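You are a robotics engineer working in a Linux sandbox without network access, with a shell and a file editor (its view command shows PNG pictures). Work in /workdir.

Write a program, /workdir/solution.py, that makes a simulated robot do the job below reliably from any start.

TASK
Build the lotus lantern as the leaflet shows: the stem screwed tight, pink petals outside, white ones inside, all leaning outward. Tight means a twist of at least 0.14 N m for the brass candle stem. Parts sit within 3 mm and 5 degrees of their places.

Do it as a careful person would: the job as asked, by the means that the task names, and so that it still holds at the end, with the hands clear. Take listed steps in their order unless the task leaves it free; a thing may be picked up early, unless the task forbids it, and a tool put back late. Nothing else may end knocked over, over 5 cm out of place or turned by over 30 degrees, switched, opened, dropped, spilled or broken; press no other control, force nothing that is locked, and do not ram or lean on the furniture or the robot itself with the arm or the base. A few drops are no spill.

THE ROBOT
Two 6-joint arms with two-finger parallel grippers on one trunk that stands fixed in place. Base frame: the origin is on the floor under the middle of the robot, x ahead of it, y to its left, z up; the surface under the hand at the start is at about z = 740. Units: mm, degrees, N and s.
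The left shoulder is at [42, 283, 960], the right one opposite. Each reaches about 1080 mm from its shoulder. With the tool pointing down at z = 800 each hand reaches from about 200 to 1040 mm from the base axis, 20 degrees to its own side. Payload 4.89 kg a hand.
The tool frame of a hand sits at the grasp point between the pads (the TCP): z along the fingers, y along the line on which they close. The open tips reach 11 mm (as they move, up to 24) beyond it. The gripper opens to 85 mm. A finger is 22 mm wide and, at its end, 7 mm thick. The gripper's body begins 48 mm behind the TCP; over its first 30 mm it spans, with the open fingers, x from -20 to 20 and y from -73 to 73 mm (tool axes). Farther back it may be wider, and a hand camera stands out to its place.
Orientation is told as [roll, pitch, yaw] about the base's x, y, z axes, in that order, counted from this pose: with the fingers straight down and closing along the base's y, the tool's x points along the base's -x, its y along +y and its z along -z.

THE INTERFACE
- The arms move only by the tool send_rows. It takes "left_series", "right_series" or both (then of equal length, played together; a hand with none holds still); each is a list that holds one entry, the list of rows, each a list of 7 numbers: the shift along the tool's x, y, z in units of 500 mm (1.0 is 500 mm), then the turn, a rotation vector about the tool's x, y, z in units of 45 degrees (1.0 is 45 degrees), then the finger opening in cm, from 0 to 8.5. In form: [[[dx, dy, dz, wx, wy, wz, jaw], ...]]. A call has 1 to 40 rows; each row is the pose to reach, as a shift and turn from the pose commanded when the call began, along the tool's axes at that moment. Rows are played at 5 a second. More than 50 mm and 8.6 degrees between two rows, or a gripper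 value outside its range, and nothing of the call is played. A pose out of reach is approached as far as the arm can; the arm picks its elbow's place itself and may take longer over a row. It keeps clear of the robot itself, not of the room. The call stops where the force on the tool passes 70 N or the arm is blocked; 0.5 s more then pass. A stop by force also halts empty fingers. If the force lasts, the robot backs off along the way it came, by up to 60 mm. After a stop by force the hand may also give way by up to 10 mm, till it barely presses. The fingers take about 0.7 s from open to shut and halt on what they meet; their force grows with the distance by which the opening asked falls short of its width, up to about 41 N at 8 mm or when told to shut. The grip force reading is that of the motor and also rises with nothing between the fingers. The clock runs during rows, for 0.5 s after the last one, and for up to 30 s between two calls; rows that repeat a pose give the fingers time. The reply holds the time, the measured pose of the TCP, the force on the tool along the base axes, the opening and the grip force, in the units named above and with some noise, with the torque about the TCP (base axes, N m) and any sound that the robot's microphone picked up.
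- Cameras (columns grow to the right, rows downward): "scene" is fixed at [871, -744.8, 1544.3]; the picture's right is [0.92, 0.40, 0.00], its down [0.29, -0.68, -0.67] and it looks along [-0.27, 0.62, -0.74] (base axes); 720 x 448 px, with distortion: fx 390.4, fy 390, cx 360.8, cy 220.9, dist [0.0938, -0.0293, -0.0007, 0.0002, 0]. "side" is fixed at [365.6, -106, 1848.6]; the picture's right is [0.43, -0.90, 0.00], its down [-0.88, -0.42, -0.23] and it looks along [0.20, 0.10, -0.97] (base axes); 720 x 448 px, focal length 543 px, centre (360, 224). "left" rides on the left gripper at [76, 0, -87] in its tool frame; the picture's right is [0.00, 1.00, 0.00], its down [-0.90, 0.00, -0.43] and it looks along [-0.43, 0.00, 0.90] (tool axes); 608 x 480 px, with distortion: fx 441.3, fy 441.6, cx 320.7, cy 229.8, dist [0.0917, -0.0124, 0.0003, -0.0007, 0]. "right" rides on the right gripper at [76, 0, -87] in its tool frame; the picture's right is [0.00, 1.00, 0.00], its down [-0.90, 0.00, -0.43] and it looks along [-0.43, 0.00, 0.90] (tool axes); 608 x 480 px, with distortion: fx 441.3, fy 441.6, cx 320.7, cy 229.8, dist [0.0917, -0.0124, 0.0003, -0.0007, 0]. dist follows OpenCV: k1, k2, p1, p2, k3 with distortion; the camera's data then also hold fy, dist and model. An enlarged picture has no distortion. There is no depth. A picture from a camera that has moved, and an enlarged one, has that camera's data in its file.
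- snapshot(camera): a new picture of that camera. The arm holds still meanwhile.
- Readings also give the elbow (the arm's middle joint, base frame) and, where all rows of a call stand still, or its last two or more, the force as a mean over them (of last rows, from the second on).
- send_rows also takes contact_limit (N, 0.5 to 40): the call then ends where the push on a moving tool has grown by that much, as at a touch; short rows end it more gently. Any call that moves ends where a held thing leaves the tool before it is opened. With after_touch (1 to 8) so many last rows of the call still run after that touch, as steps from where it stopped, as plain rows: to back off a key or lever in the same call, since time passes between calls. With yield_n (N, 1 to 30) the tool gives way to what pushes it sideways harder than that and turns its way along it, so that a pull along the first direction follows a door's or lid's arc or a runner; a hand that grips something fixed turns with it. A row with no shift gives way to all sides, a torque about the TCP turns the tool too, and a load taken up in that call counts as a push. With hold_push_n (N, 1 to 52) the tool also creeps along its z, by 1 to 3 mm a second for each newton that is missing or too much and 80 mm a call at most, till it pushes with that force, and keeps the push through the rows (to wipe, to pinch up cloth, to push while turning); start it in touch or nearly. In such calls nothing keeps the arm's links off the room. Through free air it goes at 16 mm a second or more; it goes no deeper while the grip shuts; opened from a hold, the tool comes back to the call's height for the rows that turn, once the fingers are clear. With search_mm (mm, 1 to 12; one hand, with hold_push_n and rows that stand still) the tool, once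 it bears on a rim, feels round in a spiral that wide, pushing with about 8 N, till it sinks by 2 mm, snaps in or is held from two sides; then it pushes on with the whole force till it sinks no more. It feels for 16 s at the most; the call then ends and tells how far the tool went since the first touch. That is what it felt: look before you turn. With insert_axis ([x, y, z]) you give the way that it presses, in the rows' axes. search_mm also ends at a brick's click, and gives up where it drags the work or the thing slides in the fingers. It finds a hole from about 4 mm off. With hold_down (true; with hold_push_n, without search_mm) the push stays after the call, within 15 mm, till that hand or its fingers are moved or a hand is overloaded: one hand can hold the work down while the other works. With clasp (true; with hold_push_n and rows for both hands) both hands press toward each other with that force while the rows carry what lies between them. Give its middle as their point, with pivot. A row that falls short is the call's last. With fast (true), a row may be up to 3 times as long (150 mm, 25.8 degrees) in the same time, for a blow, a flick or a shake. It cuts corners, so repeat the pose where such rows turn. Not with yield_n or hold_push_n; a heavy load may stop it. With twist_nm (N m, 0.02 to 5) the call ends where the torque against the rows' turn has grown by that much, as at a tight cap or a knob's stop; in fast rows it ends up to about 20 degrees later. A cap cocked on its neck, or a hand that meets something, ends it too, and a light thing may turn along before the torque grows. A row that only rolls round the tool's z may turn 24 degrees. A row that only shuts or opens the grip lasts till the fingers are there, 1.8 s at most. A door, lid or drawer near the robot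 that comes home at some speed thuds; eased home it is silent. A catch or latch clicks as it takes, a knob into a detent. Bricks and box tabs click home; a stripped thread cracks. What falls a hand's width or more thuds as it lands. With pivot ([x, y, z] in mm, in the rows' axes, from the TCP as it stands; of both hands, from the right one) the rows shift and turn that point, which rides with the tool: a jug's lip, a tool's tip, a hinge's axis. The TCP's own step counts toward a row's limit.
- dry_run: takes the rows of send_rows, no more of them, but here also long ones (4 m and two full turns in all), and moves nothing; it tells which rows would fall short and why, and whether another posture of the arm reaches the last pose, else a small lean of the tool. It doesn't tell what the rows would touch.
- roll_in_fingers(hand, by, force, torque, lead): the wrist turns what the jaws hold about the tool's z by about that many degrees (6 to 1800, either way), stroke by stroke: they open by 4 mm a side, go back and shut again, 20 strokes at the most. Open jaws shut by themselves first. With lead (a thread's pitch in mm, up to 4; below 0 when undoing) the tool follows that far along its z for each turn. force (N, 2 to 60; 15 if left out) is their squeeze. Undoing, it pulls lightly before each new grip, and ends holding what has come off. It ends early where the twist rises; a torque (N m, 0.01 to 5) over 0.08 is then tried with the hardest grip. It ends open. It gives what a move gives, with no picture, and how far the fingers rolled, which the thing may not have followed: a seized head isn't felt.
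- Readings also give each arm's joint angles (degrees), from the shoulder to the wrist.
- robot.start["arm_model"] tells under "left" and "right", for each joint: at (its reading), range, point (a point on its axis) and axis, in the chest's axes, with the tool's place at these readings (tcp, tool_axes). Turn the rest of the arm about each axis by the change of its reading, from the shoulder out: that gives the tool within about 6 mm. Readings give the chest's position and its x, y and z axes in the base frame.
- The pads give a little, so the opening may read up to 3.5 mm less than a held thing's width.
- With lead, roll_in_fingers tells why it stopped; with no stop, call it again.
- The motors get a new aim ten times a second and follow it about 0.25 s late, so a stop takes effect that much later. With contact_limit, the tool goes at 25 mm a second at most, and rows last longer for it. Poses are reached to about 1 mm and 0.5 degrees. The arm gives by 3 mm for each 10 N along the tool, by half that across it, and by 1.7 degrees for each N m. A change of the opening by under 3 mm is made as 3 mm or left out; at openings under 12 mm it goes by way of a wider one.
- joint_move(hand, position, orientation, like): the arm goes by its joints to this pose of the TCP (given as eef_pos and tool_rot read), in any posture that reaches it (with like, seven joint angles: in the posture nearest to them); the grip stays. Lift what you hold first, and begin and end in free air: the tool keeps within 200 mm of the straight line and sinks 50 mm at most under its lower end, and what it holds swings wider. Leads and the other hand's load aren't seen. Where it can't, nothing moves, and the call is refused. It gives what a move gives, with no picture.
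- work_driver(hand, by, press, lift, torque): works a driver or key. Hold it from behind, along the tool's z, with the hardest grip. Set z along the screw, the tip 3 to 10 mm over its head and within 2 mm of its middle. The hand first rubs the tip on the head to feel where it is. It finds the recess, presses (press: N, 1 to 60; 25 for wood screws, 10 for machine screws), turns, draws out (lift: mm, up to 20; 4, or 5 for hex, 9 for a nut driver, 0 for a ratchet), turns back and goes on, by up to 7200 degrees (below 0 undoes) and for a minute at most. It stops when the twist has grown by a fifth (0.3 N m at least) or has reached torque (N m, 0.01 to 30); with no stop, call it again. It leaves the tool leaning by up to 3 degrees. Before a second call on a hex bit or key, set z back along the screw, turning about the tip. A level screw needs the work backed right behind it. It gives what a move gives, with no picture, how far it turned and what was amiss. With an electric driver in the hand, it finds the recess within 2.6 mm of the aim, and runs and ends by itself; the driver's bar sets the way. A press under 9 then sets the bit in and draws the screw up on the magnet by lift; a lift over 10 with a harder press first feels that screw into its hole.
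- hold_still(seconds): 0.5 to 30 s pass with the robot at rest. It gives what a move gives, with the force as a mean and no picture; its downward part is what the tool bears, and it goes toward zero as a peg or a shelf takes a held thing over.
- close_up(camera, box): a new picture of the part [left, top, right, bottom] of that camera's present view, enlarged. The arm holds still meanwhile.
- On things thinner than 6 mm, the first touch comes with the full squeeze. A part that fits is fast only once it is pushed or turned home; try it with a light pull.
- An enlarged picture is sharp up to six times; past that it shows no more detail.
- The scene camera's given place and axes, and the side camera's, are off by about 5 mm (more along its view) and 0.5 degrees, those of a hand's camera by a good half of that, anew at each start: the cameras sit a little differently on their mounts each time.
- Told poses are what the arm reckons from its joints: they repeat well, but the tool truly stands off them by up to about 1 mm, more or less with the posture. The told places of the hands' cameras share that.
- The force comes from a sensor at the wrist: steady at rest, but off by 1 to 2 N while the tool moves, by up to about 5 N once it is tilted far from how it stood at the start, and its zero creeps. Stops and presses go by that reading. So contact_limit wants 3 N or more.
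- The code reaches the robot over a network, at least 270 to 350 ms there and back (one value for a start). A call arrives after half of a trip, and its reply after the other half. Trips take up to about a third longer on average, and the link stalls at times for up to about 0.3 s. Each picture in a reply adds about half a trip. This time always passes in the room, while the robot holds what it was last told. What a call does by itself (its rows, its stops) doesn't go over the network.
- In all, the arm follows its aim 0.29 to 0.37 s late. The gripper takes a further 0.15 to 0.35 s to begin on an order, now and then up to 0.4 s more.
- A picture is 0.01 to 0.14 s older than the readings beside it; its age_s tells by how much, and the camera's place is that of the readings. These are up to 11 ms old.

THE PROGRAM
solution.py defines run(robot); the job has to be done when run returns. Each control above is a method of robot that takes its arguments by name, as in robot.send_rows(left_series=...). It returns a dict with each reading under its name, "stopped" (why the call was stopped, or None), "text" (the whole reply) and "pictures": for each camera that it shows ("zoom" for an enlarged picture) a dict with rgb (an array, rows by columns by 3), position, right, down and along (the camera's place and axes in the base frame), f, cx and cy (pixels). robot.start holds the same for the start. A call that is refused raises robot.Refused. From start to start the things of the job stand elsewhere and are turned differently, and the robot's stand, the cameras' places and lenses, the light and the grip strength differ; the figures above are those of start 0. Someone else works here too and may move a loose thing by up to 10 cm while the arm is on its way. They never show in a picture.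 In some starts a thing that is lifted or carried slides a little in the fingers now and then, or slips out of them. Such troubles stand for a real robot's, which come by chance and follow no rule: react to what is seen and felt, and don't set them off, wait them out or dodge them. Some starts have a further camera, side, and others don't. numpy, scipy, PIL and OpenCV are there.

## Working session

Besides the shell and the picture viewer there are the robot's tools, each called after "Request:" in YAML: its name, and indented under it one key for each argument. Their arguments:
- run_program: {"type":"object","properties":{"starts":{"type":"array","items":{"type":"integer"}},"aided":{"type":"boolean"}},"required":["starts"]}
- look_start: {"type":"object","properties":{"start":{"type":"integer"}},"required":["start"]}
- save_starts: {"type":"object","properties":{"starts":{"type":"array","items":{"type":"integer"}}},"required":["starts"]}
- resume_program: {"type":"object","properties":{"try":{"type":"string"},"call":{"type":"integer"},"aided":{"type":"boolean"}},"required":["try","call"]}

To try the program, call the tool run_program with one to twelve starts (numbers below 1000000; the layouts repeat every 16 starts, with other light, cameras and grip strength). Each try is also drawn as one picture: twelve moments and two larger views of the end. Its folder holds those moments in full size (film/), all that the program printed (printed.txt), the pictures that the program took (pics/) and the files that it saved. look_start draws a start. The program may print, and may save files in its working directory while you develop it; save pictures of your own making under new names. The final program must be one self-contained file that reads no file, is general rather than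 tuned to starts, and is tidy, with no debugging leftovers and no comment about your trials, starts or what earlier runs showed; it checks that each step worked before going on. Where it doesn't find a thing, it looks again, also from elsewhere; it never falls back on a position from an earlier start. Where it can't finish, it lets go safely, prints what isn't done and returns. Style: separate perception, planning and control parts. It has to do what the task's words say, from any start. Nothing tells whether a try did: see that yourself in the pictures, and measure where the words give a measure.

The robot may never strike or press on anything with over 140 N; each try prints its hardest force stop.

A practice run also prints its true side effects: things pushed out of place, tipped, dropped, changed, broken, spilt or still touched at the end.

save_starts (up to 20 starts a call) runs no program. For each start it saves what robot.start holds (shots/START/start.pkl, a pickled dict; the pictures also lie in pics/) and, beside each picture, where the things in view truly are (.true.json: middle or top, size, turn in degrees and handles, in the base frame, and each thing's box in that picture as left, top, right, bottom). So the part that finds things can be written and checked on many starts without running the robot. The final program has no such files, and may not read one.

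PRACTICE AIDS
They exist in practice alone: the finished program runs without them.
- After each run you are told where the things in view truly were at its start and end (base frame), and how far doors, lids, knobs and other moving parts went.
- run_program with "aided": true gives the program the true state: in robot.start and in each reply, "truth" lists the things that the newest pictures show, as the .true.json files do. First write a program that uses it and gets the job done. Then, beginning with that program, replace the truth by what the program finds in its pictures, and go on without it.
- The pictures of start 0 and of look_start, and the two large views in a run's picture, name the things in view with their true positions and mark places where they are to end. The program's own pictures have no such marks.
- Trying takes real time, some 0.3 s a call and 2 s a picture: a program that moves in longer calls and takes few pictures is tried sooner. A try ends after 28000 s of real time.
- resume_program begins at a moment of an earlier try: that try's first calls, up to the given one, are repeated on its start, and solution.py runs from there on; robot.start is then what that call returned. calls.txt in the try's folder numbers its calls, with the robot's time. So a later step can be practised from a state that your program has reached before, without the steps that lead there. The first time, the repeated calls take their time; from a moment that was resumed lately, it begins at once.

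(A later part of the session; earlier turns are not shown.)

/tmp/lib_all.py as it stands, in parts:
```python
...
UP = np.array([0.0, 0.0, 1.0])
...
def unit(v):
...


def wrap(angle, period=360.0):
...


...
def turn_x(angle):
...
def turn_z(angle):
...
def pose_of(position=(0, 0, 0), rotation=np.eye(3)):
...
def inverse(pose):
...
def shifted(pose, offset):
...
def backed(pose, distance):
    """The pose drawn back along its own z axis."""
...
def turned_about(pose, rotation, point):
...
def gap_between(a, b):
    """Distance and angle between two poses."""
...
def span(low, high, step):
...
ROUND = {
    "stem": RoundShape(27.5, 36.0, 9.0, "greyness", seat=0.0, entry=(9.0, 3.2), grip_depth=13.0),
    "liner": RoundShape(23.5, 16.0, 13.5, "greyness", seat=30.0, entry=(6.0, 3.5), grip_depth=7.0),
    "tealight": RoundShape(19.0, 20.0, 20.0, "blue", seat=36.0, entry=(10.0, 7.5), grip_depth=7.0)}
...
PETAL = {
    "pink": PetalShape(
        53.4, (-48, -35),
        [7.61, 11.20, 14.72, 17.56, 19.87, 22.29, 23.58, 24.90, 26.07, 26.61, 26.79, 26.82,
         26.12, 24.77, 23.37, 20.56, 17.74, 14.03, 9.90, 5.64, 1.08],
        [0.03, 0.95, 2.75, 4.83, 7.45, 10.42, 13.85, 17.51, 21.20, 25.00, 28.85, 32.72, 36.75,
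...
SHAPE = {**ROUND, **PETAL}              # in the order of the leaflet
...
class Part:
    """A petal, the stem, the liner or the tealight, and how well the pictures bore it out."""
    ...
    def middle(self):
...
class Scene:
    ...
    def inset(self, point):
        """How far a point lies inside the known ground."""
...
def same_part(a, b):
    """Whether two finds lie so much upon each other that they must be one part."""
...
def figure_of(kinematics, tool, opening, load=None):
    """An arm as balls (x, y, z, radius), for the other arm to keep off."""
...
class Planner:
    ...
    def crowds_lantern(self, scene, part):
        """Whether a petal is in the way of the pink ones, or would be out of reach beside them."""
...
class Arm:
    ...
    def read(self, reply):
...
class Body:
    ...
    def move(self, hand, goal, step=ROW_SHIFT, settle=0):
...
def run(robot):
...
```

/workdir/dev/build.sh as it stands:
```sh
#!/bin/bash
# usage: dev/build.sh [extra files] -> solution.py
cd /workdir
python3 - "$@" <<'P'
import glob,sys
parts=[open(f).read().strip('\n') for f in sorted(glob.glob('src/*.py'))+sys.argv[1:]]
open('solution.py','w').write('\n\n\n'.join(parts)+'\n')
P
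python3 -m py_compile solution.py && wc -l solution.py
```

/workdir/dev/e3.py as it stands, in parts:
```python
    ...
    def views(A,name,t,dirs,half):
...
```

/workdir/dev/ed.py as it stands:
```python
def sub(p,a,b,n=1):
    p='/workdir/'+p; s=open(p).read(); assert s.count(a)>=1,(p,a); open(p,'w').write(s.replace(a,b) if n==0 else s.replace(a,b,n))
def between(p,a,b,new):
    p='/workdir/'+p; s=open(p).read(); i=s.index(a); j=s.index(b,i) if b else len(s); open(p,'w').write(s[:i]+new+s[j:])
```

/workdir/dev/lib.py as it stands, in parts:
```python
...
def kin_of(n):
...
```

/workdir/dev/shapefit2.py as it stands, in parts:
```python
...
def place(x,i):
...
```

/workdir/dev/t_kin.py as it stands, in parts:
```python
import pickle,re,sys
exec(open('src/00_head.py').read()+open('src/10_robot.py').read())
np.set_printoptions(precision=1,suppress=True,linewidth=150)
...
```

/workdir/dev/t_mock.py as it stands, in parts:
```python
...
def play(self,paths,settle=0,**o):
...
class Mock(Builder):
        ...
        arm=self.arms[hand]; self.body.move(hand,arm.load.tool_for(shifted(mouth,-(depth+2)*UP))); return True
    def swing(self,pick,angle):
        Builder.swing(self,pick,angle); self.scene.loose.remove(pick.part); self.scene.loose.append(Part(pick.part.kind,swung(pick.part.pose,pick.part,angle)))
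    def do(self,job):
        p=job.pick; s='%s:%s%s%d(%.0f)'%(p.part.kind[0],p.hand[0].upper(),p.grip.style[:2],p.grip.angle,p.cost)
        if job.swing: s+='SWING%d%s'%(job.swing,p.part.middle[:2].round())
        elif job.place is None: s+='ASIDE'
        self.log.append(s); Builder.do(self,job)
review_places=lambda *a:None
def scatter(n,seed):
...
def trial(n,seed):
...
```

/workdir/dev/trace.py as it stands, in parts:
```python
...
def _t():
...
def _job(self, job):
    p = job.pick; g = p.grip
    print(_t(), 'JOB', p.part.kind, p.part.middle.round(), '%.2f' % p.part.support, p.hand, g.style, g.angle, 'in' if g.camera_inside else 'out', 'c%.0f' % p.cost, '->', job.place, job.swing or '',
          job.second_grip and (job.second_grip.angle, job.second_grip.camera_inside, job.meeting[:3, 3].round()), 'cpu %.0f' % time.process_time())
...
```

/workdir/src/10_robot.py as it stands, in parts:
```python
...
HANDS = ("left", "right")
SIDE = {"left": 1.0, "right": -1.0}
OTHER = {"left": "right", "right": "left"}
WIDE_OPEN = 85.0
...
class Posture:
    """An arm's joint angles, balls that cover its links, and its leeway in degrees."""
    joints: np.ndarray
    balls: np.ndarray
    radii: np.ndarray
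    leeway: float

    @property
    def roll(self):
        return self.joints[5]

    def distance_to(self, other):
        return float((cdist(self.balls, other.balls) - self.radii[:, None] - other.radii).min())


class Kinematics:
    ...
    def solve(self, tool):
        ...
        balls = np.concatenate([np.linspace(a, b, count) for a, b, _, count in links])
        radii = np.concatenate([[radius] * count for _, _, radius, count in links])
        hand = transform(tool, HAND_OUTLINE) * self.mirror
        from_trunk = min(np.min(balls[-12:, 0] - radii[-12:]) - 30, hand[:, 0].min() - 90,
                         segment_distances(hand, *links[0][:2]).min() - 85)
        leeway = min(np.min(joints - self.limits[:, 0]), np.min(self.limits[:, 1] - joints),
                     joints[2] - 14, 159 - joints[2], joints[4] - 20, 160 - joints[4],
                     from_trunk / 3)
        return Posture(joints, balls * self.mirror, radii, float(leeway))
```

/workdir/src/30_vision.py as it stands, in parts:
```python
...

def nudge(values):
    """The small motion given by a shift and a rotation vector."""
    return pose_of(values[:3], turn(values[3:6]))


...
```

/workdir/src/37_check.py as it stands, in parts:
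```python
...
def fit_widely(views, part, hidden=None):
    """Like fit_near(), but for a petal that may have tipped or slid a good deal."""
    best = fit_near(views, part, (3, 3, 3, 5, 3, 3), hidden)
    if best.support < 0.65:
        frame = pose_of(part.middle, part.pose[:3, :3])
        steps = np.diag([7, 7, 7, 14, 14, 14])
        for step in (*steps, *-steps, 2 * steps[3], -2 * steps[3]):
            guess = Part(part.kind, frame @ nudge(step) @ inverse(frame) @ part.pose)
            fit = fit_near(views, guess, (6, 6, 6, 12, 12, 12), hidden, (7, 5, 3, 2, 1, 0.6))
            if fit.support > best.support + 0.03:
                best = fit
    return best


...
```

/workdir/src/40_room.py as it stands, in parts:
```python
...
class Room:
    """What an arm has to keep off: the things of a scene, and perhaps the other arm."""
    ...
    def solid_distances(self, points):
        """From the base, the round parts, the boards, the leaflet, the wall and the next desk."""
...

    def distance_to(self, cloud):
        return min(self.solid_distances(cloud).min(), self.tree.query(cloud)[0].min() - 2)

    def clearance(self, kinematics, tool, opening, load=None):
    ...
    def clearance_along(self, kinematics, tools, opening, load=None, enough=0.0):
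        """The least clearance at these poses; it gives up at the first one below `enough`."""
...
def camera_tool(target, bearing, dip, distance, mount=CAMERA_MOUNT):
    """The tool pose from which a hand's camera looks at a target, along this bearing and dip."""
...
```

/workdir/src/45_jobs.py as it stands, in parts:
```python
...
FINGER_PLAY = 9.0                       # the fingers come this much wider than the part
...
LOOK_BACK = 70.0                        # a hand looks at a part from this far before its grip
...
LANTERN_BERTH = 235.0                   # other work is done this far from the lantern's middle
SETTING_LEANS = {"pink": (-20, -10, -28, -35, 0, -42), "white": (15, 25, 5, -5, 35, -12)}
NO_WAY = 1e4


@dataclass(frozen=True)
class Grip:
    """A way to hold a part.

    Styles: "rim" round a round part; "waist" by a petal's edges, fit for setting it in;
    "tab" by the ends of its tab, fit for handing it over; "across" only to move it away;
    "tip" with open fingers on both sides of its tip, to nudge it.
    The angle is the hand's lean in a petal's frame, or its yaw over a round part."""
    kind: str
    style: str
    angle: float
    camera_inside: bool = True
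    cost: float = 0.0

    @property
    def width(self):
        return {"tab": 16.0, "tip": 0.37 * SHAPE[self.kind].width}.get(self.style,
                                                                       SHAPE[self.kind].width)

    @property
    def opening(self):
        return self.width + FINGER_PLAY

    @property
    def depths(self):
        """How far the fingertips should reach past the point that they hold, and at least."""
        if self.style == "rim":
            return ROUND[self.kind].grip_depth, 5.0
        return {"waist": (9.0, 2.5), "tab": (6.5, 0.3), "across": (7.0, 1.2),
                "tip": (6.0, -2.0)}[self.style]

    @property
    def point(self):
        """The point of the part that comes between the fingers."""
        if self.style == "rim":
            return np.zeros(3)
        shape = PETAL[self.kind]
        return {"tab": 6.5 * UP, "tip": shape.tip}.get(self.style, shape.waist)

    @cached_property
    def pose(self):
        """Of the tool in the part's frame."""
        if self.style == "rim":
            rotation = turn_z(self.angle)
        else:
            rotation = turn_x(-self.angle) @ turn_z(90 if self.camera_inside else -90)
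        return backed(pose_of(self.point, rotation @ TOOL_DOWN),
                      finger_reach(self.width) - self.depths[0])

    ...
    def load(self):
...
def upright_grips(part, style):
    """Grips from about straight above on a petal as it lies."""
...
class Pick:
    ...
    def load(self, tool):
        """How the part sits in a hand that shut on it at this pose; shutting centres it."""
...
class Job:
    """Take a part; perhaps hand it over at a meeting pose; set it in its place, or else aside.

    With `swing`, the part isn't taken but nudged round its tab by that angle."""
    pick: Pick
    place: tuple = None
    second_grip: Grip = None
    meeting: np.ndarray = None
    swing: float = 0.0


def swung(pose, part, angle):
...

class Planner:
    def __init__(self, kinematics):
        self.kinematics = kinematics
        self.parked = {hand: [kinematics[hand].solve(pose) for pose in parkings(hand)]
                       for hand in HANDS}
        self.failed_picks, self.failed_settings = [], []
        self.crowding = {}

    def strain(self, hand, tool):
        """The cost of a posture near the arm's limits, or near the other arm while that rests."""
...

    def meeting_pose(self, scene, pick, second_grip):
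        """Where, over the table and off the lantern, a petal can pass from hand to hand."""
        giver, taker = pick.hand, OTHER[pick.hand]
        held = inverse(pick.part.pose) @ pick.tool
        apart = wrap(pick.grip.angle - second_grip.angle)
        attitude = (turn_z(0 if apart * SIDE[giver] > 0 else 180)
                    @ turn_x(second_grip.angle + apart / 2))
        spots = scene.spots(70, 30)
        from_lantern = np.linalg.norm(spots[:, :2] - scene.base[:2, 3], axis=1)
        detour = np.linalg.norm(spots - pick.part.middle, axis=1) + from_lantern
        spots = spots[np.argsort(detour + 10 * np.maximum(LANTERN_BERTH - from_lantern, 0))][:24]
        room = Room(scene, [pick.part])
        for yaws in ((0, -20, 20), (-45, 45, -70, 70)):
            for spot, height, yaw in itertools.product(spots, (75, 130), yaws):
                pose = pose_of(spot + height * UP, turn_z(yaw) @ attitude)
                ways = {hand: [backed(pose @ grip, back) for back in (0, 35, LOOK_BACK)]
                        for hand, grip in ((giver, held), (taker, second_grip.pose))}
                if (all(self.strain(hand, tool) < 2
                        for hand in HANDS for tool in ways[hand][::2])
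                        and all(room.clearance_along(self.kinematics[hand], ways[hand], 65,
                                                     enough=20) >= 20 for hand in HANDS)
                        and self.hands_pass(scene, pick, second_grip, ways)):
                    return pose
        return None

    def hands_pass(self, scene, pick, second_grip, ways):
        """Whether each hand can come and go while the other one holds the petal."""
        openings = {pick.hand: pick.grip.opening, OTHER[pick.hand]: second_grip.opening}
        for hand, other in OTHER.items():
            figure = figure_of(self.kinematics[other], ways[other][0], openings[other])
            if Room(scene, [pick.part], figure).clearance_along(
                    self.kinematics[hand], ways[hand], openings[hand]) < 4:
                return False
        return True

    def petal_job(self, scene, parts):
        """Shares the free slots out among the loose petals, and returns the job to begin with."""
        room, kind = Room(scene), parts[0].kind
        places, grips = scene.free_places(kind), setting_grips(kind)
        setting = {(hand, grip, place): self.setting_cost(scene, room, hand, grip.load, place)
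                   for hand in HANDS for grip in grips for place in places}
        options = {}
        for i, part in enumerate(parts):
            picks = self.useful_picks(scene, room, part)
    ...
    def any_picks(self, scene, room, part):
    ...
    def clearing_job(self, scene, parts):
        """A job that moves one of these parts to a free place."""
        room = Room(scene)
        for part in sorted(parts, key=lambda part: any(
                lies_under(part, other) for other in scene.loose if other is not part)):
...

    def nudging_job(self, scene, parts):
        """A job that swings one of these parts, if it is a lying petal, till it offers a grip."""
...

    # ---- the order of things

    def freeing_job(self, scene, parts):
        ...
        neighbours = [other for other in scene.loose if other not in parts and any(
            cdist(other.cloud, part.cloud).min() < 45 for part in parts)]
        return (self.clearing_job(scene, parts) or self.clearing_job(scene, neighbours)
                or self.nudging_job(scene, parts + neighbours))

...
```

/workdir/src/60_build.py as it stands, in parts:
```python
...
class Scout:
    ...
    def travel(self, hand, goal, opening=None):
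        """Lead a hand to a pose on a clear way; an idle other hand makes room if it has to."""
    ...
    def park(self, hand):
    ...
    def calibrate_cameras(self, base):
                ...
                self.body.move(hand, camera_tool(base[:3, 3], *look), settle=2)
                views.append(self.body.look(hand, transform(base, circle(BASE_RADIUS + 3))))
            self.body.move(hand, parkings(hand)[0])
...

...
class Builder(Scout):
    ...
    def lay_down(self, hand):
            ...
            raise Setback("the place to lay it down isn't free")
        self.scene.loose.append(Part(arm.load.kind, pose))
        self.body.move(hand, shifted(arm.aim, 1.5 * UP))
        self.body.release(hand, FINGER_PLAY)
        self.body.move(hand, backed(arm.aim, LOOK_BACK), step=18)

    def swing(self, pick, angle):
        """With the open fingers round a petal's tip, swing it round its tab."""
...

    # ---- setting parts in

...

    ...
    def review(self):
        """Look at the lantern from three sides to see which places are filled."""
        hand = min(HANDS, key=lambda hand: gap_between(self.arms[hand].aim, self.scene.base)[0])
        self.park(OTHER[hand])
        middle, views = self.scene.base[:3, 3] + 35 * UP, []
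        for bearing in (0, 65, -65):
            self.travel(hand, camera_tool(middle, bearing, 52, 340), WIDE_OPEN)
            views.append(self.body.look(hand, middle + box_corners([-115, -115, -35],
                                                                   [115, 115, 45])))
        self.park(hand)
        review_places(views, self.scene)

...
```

View /tmp/m.png

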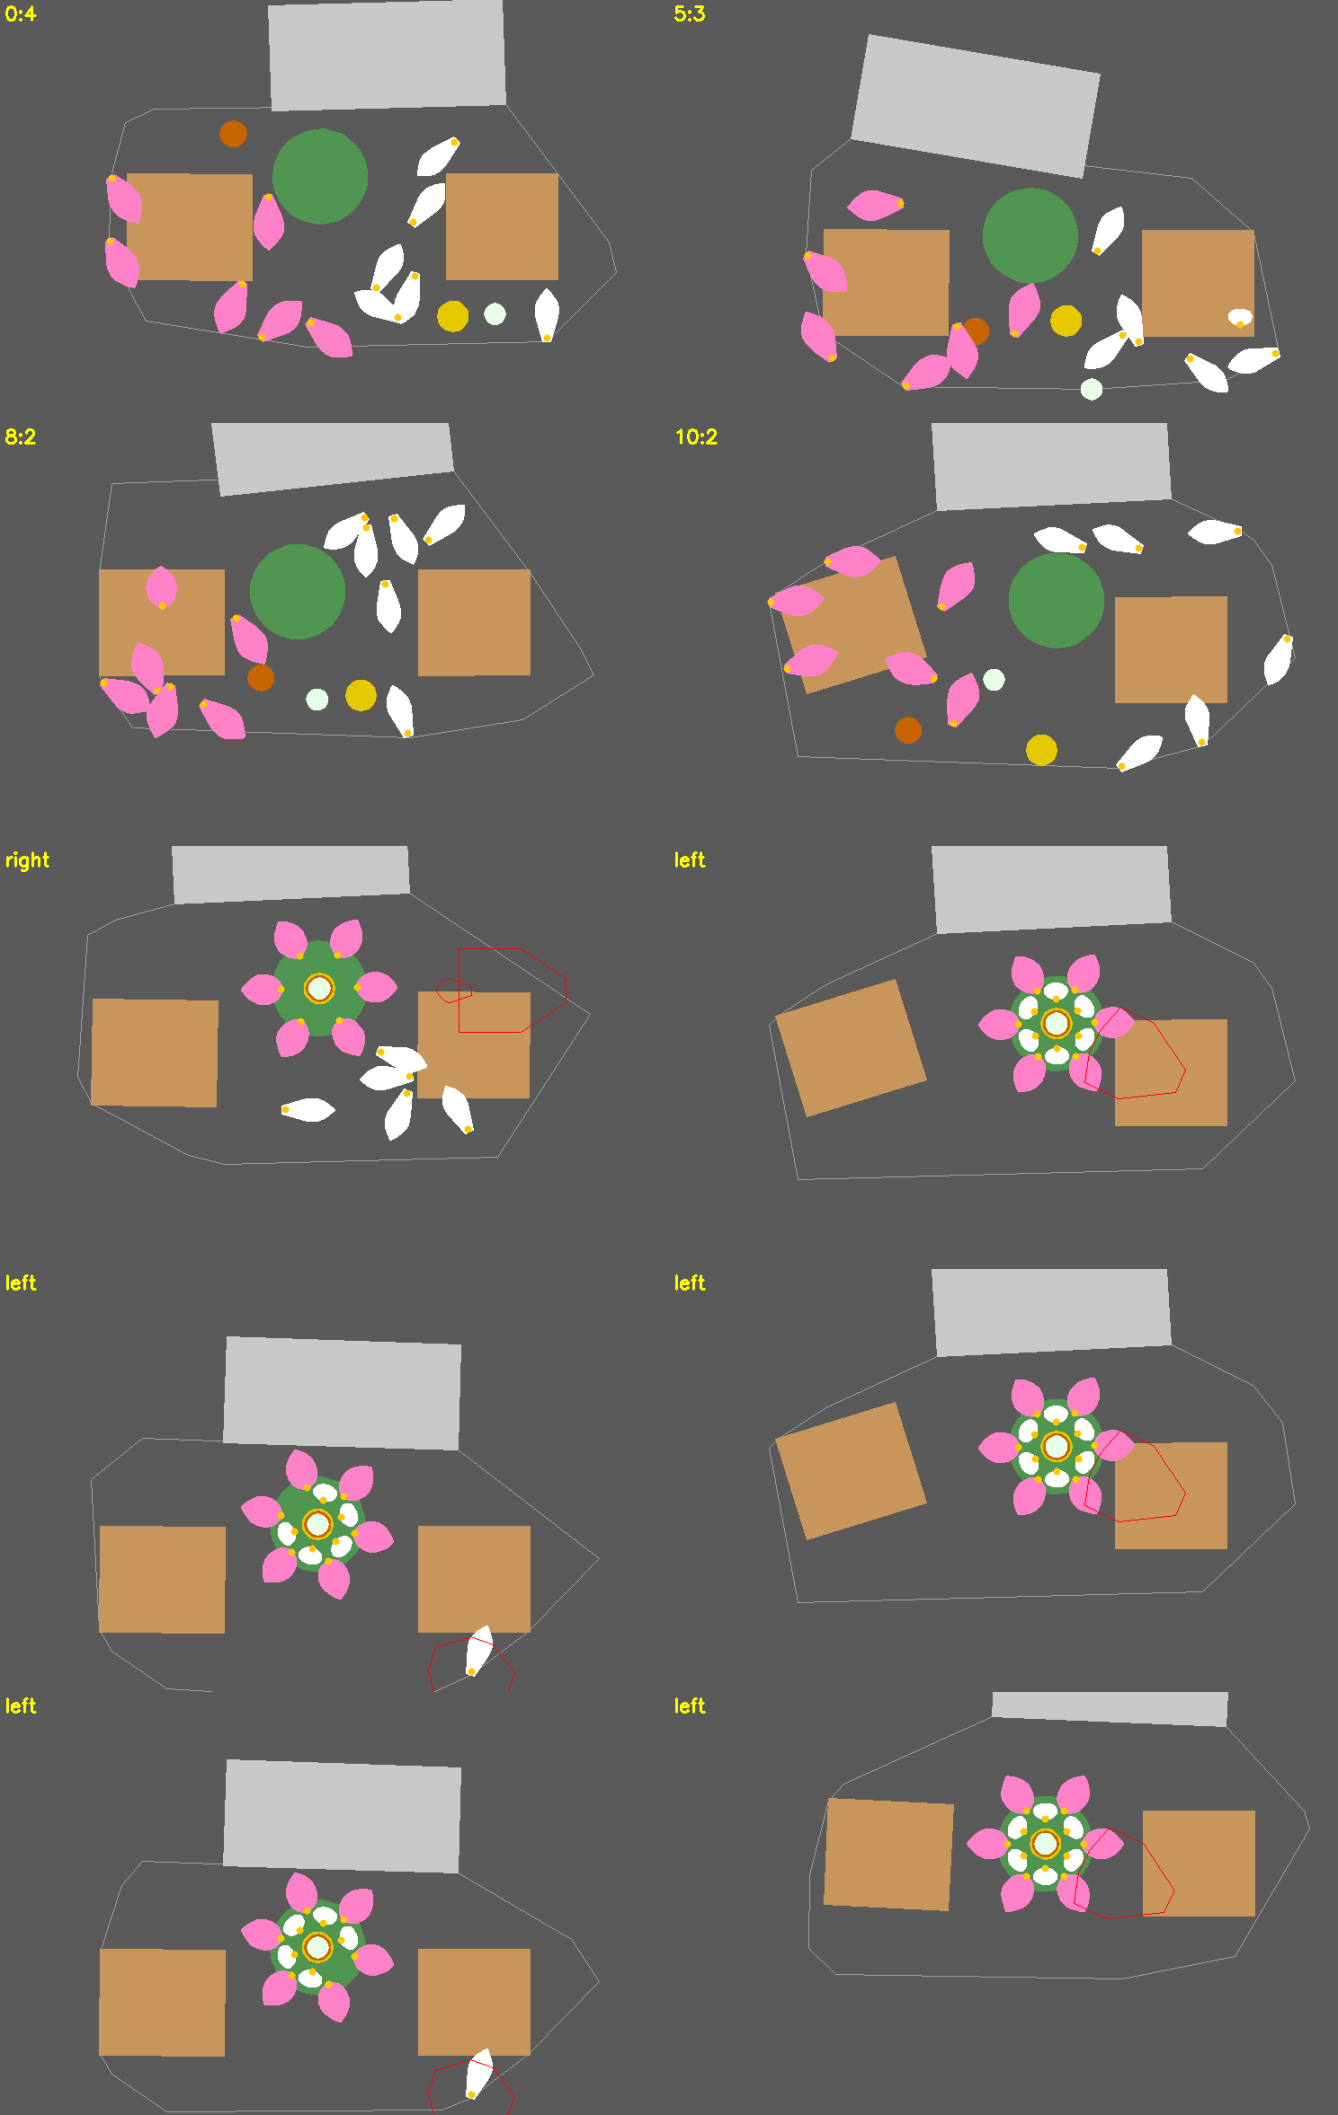

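```bash
cd /workdir && cat > /tmp/e.py <<'EOF'
exec(open('/workdir/dev/ed.py').read())
J='src/45_jobs.py'; B='src/60_build.py'; K='src/10_robot.py'
sub(K,'''    """An arm's joint angles, balls that cover its links, and its leeway in degrees."""
    joints: np.ndarray
    balls: np.ndarray
    radii: np.ndarray
''','''    """An arm's joint angles, balls over its links, its hand's corners, its leeway in degrees."""
    joints: np.ndarray
    balls: np.ndarray
    radii: np.ndarray
    hand: np.ndarray
''')
sub(K,'''        return float((cdist(self.balls, other.balls) - self.radii[:, None] - other.radii).min())
''','''        return min((cdist(self.balls, other.balls) - self.radii[:, None] - other.radii).min(),
                   (cdist(self.hand, other.balls) - other.radii).min())
''')
sub(K,"radii, float(leeway))","radii, hand * self.mirror, float(leeway))")
between(J,'@dataclass(frozen=True)\nclass Grip:','    @cached_property\n    def pose(self):','''@dataclass(frozen=True)
class Grip:
    """A way to put the fingers to a part.

    Styles that hold it: "rim" round a round part; "waist" by a petal's edges, fit for setting
    it in; "tab" by the ends of its tab, fit for handing it over; "across" only to move it away.
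    Styles that push a petal: "tip" with open fingers astride; "heel" with shut ones behind it.
    The angle is the hand's lean in a petal's frame, or its yaw over a round part."""
    kind: str
    style: str
    angle: float
    camera_inside: bool = True
    cost: float = 0.0

    @property
    def width(self):
        whole = SHAPE[self.kind].width
        return {"tab": 16.0, "tip": 0.37 * whole, "heel": 0.0}.get(self.style, whole)

    @property
    def opening(self):
        return 0.0 if self.style == "heel" else self.width + FINGER_PLAY

    @property
    def depths(self):
        """How far the fingertips should reach past their point of the part, and at least."""
        if self.style == "rim":
            return ROUND[self.kind].grip_depth, 5.0
        return {"waist": (9.0, 2.5), "tab": (6.5, 0.3), "across": (7.0, 1.2),
                "tip": (4.0, -2.0), "heel": (6.0, -2.0)}[self.style]

    @property
    def point(self):
        """The point, in the part's frame, that comes between the fingers."""
        if self.style == "rim":
            return np.zeros(3)
        shape = PETAL[self.kind]
        return {"tab": 6.5 * UP, "tip": shape.tip,
                "heel": -16 * unit(shape.tip)}.get(self.style, shape.waist)

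''')
between(J,'    With `swing`, the part','class Planner:','''    With a `nudge` (see nudged()) the part isn't taken, but pushed over the table."""
    pick: Pick
    place: tuple = None
    second_grip: Grip = None
    meeting: np.ndarray = None
    nudge: np.ndarray = None


def nudged(pose, part, nudge):
    """A pose that goes with a petal as it swings round its tab and slides the way it points."""
    (angle, distance), tab = nudge, part.pose[:3, 3]
    return shifted(turned_about(pose, turn_z(angle), tab),
                   distance * unit((part.middle - tab) * [1, 1, 0]))


''')
sub(J,'''NO_WAY = 1e4
''','''NUDGES = np.array([(20, 0), (-20, 0), (30, 0), (-30, 0), (0, 30), (0, -30), (45, 0), (-45, 0),
                   (0, 55), (0, -55), (0, 90), (0, -90)], float)
NO_WAY = 1e4
''')
sub(J,'''        self.failed_picks, self.failed_settings = [], []
''','''        self.failed_picks, self.failed_settings, self.laid_aside = [], [], []
''')
between(J,'    def nudging_job(self','    # ---- the order of things','''    def nudges(self, scene, part):
        """The nudges for which there is room, each with the petal as it would then lie."""
        room = Room(scene, [part])
        leeway = min(3.0, room.distance_to(part.cloud) - 2)
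        picks = {style: self.picks(scene, Room(scene), part, upright_grips(part, style))
                 for style in ("tip", "heel")}
        for nudge in NUDGES:
            steps = np.outer([0.25, 0.5, 0.75, 1.0], nudge)
            stages = [Part(part.kind, nudged(part.pose, part, step)) for step in steps]
            if (min(room.distance_to(stage.cloud) for stage in stages) < leeway
                    or scene.inset(stages[-1].middle) < -25):
                continue
            for pick in picks["heel" if nudge[1] > 0 else "tip"]:
                way = [nudged(pick.tool, part, step) for step in steps]
                if room.clearance_along(self.kinematics[pick.hand], way, pick.grip.opening) > 0:
                    yield Job(pick, nudge=nudge), stages[-1]
                    break

    def nudging_job(self, scene, parts):
        """A nudge after which one of the lying petals offers a grip, or at least has more room."""
        second_best, most_room = None, 2.0
        for part in parts:
            if part.kind in ROUND or part.pose[2, 2] > 0.93:
                continue
            room = Room(scene, [part])
            for job, moved in self.nudges(scene, part):
                if any(pick.cost < 14 for pick in self.any_picks(scene, room, moved)):
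                    return job
                gain = np.mean(room.distances(moved.cloud) - room.distances(part.cloud))
                if gain > most_room:
                    second_best, most_room = job, gain
        return second_best

''')
sub(J,'''            cdist(other.cloud, part.cloud).min() < 45 for part in parts)]
        return (self.clearing_job''','''            cdist(other.cloud, part.cloud).min() < 45 for part in parts)]
        return (self.clearing_job''')
sub(J,'''        """A job that moves one of these parts to a free place."""
        room = Room(scene)
''','''        """A job that moves one of these parts to a free place, unless that was done in vain."""
        room = Room(scene)
        parts = [part for part in parts
                 if sum(same_part(part, laid) for laid in self.laid_aside) < 2]
''')
sub('src/40_room.py','''    def distance_to(self, cloud):
        return min(self.solid_distances(cloud).min(), self.tree.query(cloud)[0].min() - 2)
''','''    def distances(self, points):
        return np.minimum(self.solid_distances(points), self.tree.query(points)[0] - 2)

    def distance_to(self, cloud):
        return self.distances(cloud).min()
''')
between(B,'    def swing(self, pick','    # ---- setting parts in','''    def push(self, pick, nudge):
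        """With the fingers at a petal, push it over the table."""
        arm = self.arms[pick.hand]
        self.outdated = True
        way = [nudged(arm.aim, pick.part, share * nudge)
               for share in span(0, 1, 2.5 / np.abs(nudge).max())[1:]]
        self.body.play({pick.hand: way}, contact_limit=8)
        self.body.move(pick.hand, backed(arm.aim, LOOK_BACK), step=12)

''')
sub(B,'''            if job.swing:
                return self.swing(pick, job.swing)
''','''            if job.nudge is not None:
                return self.push(pick, job.nudge)
''')
sub(B,'''        self.scene.loose.append(Part(arm.load.kind, pose))
''','''        self.scene.loose.append(Part(arm.load.kind, pose))
        self.planner.laid_aside.append(self.scene.loose[-1])
''')
between(B,'        hand = min(HANDS, key=lambda hand: gap_between(self.arms[hand].aim, self.scene.base)[0])','            views.append','''        middle, views = self.scene.base[:3, 3] + 35 * UP, []
        hand = "left" if middle[1] > 0 else "right"
        self.park(OTHER[hand])
        for bearing in SIDE[hand] * np.array([-10, -75, 50]):
            self.travel(hand, camera_tool(middle, bearing, 52, 340), WIDE_OPEN)
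''')
sub('dev/trace.py',"job.swing or ''","'' if job.nudge is None else 'NUDGE%s' % job.nudge")
sub('dev/t_mock.py','''    def swing(self,pick,angle):
        Builder.swing(self,pick,angle); self.scene.loose.remove(pick.part); self.scene.loose.append(Part(pick.part.kind,swung(pick.part.pose,pick.part,angle)))''','''    def push(self,pick,angle):
        Builder.push(self,pick,angle); self.scene.loose.remove(pick.part); self.scene.loose.append(Part(pick.part.kind,nudged(pick.part.pose,pick.part,angle)))''')
sub('dev/t_mock.py',"if job.swing: s+='SWING%d%s'%(job.swing,","if job.nudge is not None: s+='SWING%s%s'%(job.nudge,")
EOF
python /tmp/e.py; sed -i 's/^def nudge(values):/def motion_of(values):/; s/@ nudge(/@ motion_of(/g' src/*.py; grep -n "nudge(" src/*.py dev/*.py
cat > /tmp/a.py <<'EOF'
exec(open('/workdir/dev/lib.py').read())
P=Planner(kin_of(0))
for x in (480,540,620,700,780,840):
    row=[]
    for y in (-250,-130,-1,1,130,200):
        hand='left' if y>0 else 'right'
        row.append([min(99,round(P.strain(hand,camera_tool(np.array([x,y,799.]),b,52,340)))) for b in SIDE[hand]*np.array([-10,-75,50])])
    print(x,row)
EOF
export OMP_NUM_THREADS=1; python /tmp/a.py; (timeout 500 python dev/t_mock.py 7 0:4 5:3 2:4 6:4 7:3 $(for n in 0 1 2 3 4 5 6 7; do echo $n:5; done) > /tmp/m1.txt 2>&1 & timeout 500 python dev/t_mock.py 8:2 10:2 10:1 13:2 10:3 15:3 $(for n in 8 9 10 11 12 13 14 15; do echo $n:5; done) > /tmp/m2.txt 2>&1; wait); cut -c1-600 /tmp/m1.txt /tmp/m2.txt
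```

```text
dev/shapefit2.py:13:    d='runs/011_start0/'; v,G=load_view(d+'in1'); P=v.tool@nudge(np.array([-1.1,-.26,.28,0,-2.65,3.32]))@inverse(G)
dev/shapefit2.py:31:    v.pose=shifted(p0@nudge(he) if sets[k][2] else p0,dv); return v,sets[k][0]@nudge(dp)
480 [[0, 0, 0], [0, 0, 0], [0, 0, 0], [0, 0, 0], [0, 0, 0], [0, 0, 0]]
540 [[0, 0, 0], [0, 0, 0], [0, 0, 0], [0, 0, 0], [0, 0, 0], [0, 0, 0]]
620 [[0, 0, 0], [0, 0, 0], [0, 0, 0], [0, 0, 0], [0, 0, 0], [0, 0, 0]]
700 [[0, 0, 0], [0, 0, 0], [0, 0, 0], [0, 0, 0], [0, 0, 0], [0, 0, 0]]
780 [[0, 0, 0], [0, 0, 0], [0, 0, 0], [0, 0, 0], [0, 0, 0], [0, 0, 0]]
840 [[0, 0, 0], [0, 0, 0], [0, 0, 2], [0, 0, 2], [0, 0, 0], [0, 0, 0]]
7 0 OK 59s jobs 20 rows 1959 p:Lti-47(8)SWING[-20.   0.][520. 459.] 
0 4 FAILED 28s jobs 8 rows 636 s:Rri0(-1) l:Lri0(-1) t:Rri0(-1) p:Lwa-20(-0) p:Rwa-20(1) p:Rwa-20(-0) p:Lwa-35(6) p:Lwa-35(6) <<Setback: no pink petal is to be had.>> <<Setback: no pink petal is to be had.>> <<Setback: no pink petal is to be had.>> <<Setback: no pink petal is to be had.>> [('pink', array([613.,  78., 754.])), ('white', array([ 477., -170.,  743.])), ('white', array([ 546., -139.,  743.])), ('white', array([ 475., -111.,  743.])), ('white', array([ 731., -219.,  743.])), ('white', array([ 461., -421.,  743.])), ('white', array([ 660., -212.,  743.]))]
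5 3 OK 25s jobs 21 rows 1872 w:Rti109(12)SWING[20.  0.][ 452. -266.] 
2 4 OK 21s jobs 18 rows 1850 <<Setback: the right hand has no clear way.>> 
6 4 OK 21s jobs 18 rows 1777 w:Rti109(11)SWING[20.  0.][ 571. -514.] 
7 3 OK 37s jobs 20 rows 1894 w:Rti109(12)SWING[20.  0.][ 452. -117.] 
0 5 OK 110s jobs 19 rows 1897  
1 5 OK 102s jobs 20 rows 1931  
2 5 OK 18s jobs 17 rows 1738  
3 5 OK 25s jobs 19 rows 1824  
8 2 FAILED 31s jobs 9 rows 636 s:Rri0(-0) l:Lri0(-0) t:Rri0(-0) w:Rta109(0)ASIDE p:Lwa-20(-1) p:Lwa-20(-1) p:Lwa-35(6) p:Lwa-35(9) p:Lwa-20(14) <<Setback: no pink petal is to be had.>> <<Setback: no pink petal is to be had.>> <<Setback: no pink petal is to be had.>> <<Setback: no pink petal is to be had.>> [('pink', array([624., 109., 754.])), ('white', array([ 510., -156.,  743.])), ('white', array([ 844., -245.,  743.])), ('white', array([820., -54., 743.])), ('white', array([ 803., -167.,  743.])), ('white', array([782., -97., 743.])), ('white', array([496.,  -1., 743.]))]
10 2 OK 31s jobs 18 rows 1763 w:Rhe109(-1)SWING[ 0. 55.][ 810. -133.] 
10 1 OK 36s jobs 17 rows 1701  
13 2 OK 22s jobs 15 rows 1596  
10 3 OK 34s jobs 17 rows 1774 w:Rti109(12)SWING[-20.   0.][ 776. -222.] 
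15 3 OK 20s jobs 18 rows 1784  
8 5 OK 53s jobs 18 rows 1826  
9 5 OK 20s jobs 16 rows 1637  
10 5 OK 21s jobs 18 rows 1824  
11 5 OK 58s jobs 19 rows 1831  
12 5 OK 20s jobs 17 rows 1772  
13 5 OK 35s jobs 18 rows 1815  
14 5 OK 56s jobs 19 rows 1874  
```

```bash
cd /workdir && cat > /tmp/a.py <<'EOF'
__name__='x'
exec(open('/workdir/dev/t_mock.py').read())
for n,seed,at in ((0,4,(613,78)),(8,2,(624,109))):
    sc=scatter(n,seed); P=Planner(kin_of(n)); sc.filled=[(k,0) for k in ROUND]
    part=min(sc.loose,key=lambda p:np.linalg.norm(p.middle[:2]-at)); sc.loose=[part]
    print(n,seed,'crowds',P.crowds_lantern(sc,part),'any',len(P.any_picks(sc,Room(sc),part)),[(st,[round(p.cost) for p in P.picks(sc,Room(sc),part,upright_grips(part,st))]) for st in ('tip','heel')], 'dist',Room(sc,[part]).distance_to(part.cloud))
    room=Room(sc,[part])
    for a in NUDGES:
        m=Part(part.kind,nudged(part.pose,part,a)); print('   ',a,round(room.distance_to(m.cloud),1),[round(p.cost) for p in P.any_picks(sc,room,m)][:3],np.mean(room.distances(m.cloud) - room.distances(part.cloud)).round(1))
    print([j.nudge for j,m in P.nudges(sc,part)])
EOF
export OMP_NUM_THREADS=1; (python /tmp/a.py & python -c "
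import cProfile,pstats,sys
__name__='x'
exec(open('/workdir/dev/t_mock.py').read())
cProfile.run('trial(0,5)','/tmp/prof')
pstats.Stats('/tmp/prof').sort_stats('cumtime').print_stats(22)" | cut -c1-130 | tail -28; wait)
```

```text
0 4 crowds True any 0 [('tip', [11, 11, 12, 12, 16, 16, 17, 17, 20, 21, 21, 22]), ('heel', [])] dist 2.7187243650137844
    [20.  0.] -1.5 [] 3.0
    [-20.   0.] -14.7 [] -12.5
    [30.  0.] -7.2 [] -2.4
    [-30.   0.] -18.7 [] -18.7
    [ 0. 30.] 3.4 [6, 6, 7] 5.8
    [  0. -30.] -4.2 [] -7.0
    [45.  0.] -14.8 [] -13.5
    [-45.   0.] -18.7 [11, 12, 12] -23.7
    [ 0. 55.] 3.9 [3, 4, 4] 7.7
    [  0. -55.] -9.7 [] -11.4
    [ 0. 90.] 4.7 [0, 1, 1] 8.8
    [  0. -90.] -14.8 [29] -12.5
[]
8 2 crowds True any 0 [('tip', [10, 10, 11, 12, 13, 13, 20, 21, 21]), ('heel', [])] dist 11.936532808393679
    [20.  0.] -7.1 [8, 9, 10] -11.1
    [-20.   0.] 3.1 [] -5.6
    [30.  0.] -15.7 [0, 1, 1] -18.9
    [-30.   0.] -6.2 [] -13.0
    [ 0. 30.] 21.5 [0, 0, 0] 13.4
    [  0. -30.] -3.9 [] -11.6
    [45.  0.] -22.4 [0, 1, 1] -29.8
    [-45.   0.] -16.2 [] -25.2
    [ 0. 55.] 31.4 [0, 0, 0] 26.5
    [  0. -55.] -17.2 [] -20.0
    [ 0. 90.] 45.7 [0, 0, 0] 47.7
    [  0. -90.] -15.1 [] -28.3
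[array([-20.,   0.])]
   Ordered by: cumulative time
   List reduced from 422 to 22 due to restriction <22>

   ncalls  tottime  percall  cumtime  percall filename:lineno(function)
        1    0.000    0.000  135.469  135.469 {built-in method builtins.exec}
        1    0.000    0.000  135.469  135.469 <string>:1(<module>)
        1    0.000    0.000  135.469  135.469 <string>:45(trial)
        1    0.000    0.000  135.428  135.428 /tmp/lib_all.py:2696(build)
       20    0.000    0.000  135.427    6.771 /tmp/lib_all.py:2680(step)
       19    0.004    0.000  126.987    6.684 /tmp/lib_all.py:2044(next_job)
       15    0.044    0.003  124.241    8.283 /tmp/lib_all.py:1880(petal_job)
       46    0.366    0.008  102.249    2.223 /tmp/lib_all.py:1845(meeting_pose)
    84434   11.893    0.000  101.783    0.001 /tmp/lib_all.py:1477(clearance)
    31854    0.290    0.000  100.498    0.003 /tmp/lib_all.py:1500(clearance_along)
23293/23052    0.045    0.000   72.989    0.003 {built-in method builtins.all}
    27994    0.032    0.000   57.615    0.002 /tmp/lib_all.py:1864(<genexpr>)
   152530   11.448    0.000   38.482    0.000 /tmp/lib_all.py:227(solve)
   169971    7.619    0.000   32.277    0.000 /tmp/lib_all.py:1455(solid_distances)
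     9106    0.137    0.000   28.404    0.003 /tmp/lib_all.py:1870(hands_pass)
  3940835   27.464    0.000   27.464    0.000 {method 'reduce' of 'numpy.ufunc' objects}
   508810    8.169    0.000   25.343    0.000 /tmp/lib_all.py:131(box_distances)
   593530    0.295    0.000   17.389    0.000 {method 'max' of 'numpy.ndarray' objects}
    54667    0.245    0.000   17.314    0.000 /tmp/lib_all.py:1751(strain)
     2877    0.032    0.000   15.977    0.006 /tmp/lib_all.py:1763(pick)
```

```bash
cd /workdir && cat > /tmp/e.py <<'EOF'
exec(open('/workdir/dev/ed.py').read())
J='src/45_jobs.py'
between(J,'    def meeting_pose(self','    def petal_job','''    def meeting_pose(self, scene, pick, second_grip):
        """Where, over the table and off the lantern, a petal can pass from hand to hand."""
        giver, taker = pick.hand, OTHER[pick.hand]
        holds = {giver: inverse(pick.part.pose) @ pick.tool, taker: second_grip.pose}
        openings = {giver: pick.grip.opening, taker: second_grip.opening}
        room = Room(scene, [pick.part])

        def way(hand, pose):
            return [backed(pose @ holds[hand], back) for back in (0, 35, LOOK_BACK)]

        def suits(hand, pose):
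            return (all(self.strain(hand, tool) < 2 for tool in way(hand, pose)[::2])
                    and room.clearance_along(self.kinematics[hand], way(hand, pose), 65,
                                             enough=20) >= 20)

        def passes(hand, pose):
            """Whether a hand can come and go while the other one holds the petal."""
            other = OTHER[hand]
            figure = figure_of(self.kinematics[other], pose @ holds[other], openings[other])
            return Room(scene, [pick.part], figure).clearance_along(
                self.kinematics[hand], way(hand, pose), openings[hand]) >= 4

        apart = wrap(pick.grip.angle - second_grip.angle)
        attitude = (turn_z(0 if apart * SIDE[giver] > 0 else 180)
                    @ turn_x(second_grip.angle + apart / 2))
        spots = scene.spots(70, 30)
        from_lantern = np.linalg.norm(spots[:, :2] - scene.base[:2, 3], axis=1)
        detour = np.linalg.norm(spots - pick.part.middle, axis=1) + from_lantern
        spots = spots[np.argsort(detour + 10 * np.maximum(LANTERN_BERTH - from_lantern, 0))][:24]
        for yaws in ((0, -20, 20), (-45, 45, -70, 70)):
            poses = (pose_of(spot + height * UP, turn_z(yaw) @ attitude)
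                     for spot, height, yaw in itertools.product(spots, (75, 130), yaws))
            suitable = (pose for pose in poses if all(suits(hand, pose) for hand in HANDS))
            for pose in itertools.islice(suitable, 12):
                if all(passes(hand, pose) for hand in HANDS):
                    return pose
        return None

''')
sub('dev/trace.py','_B = []','''import builtins
def print(*a):
    line = ' '.join(map(str, a))
    with open('log.txt', 'a') as f: f.write(line + '\\n')
    if line[:3] in ('Set', 'Not', 'The'): builtins.print(_t(), line)
_B = []''')
EOF
python /tmp/e.py; export OMP_NUM_THREADS=1; (timeout 500 python dev/t_mock.py 0:5 0 1 2 3 4 5 6 7 > /tmp/m1.txt 2>&1 & timeout 500 python dev/t_mock.py 1:5 8 9 10 11 12 13 14 15 > /tmp/m2.txt 2>&1; wait); cut -c1-600 /tmp/m1.txt /tmp/m2.txt; dev/build.sh dev/trace.py
```

```text
0 5 OK 36s jobs 19 rows 1897  
0 0 OK 21s jobs 16 rows 1710  
1 0 OK 20s jobs 15 rows 1529  
2 0 OK 21s jobs 16 rows 1656  
3 0 OK 25s jobs 16 rows 1601  
4 0 OK 26s jobs 18 rows 1702  
5 0 OK 29s jobs 16 rows 1613  
6 0 OK 25s jobs 16 rows 1619  
7 0 OK 26s jobs 20 rows 1959 p:Lti-47(8)SWING[-20.   0.][520. 459.] 
1 5 OK 39s jobs 20 rows 1931  
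8 0 OK 24s jobs 17 rows 1708  
9 0 OK 26s jobs 17 rows 1629  
10 0 OK 21s jobs 15 rows 1658  
11 0 OK 18s jobs 16 rows 1528  
12 0 OK 20s jobs 15 rows 1631  
13 0 OK 24s jobs 16 rows 1651  
14 0 OK 31s jobs 17 rows 1778  
15 0 OK 31s jobs 18 rows 1944  
2802 solution.py
```

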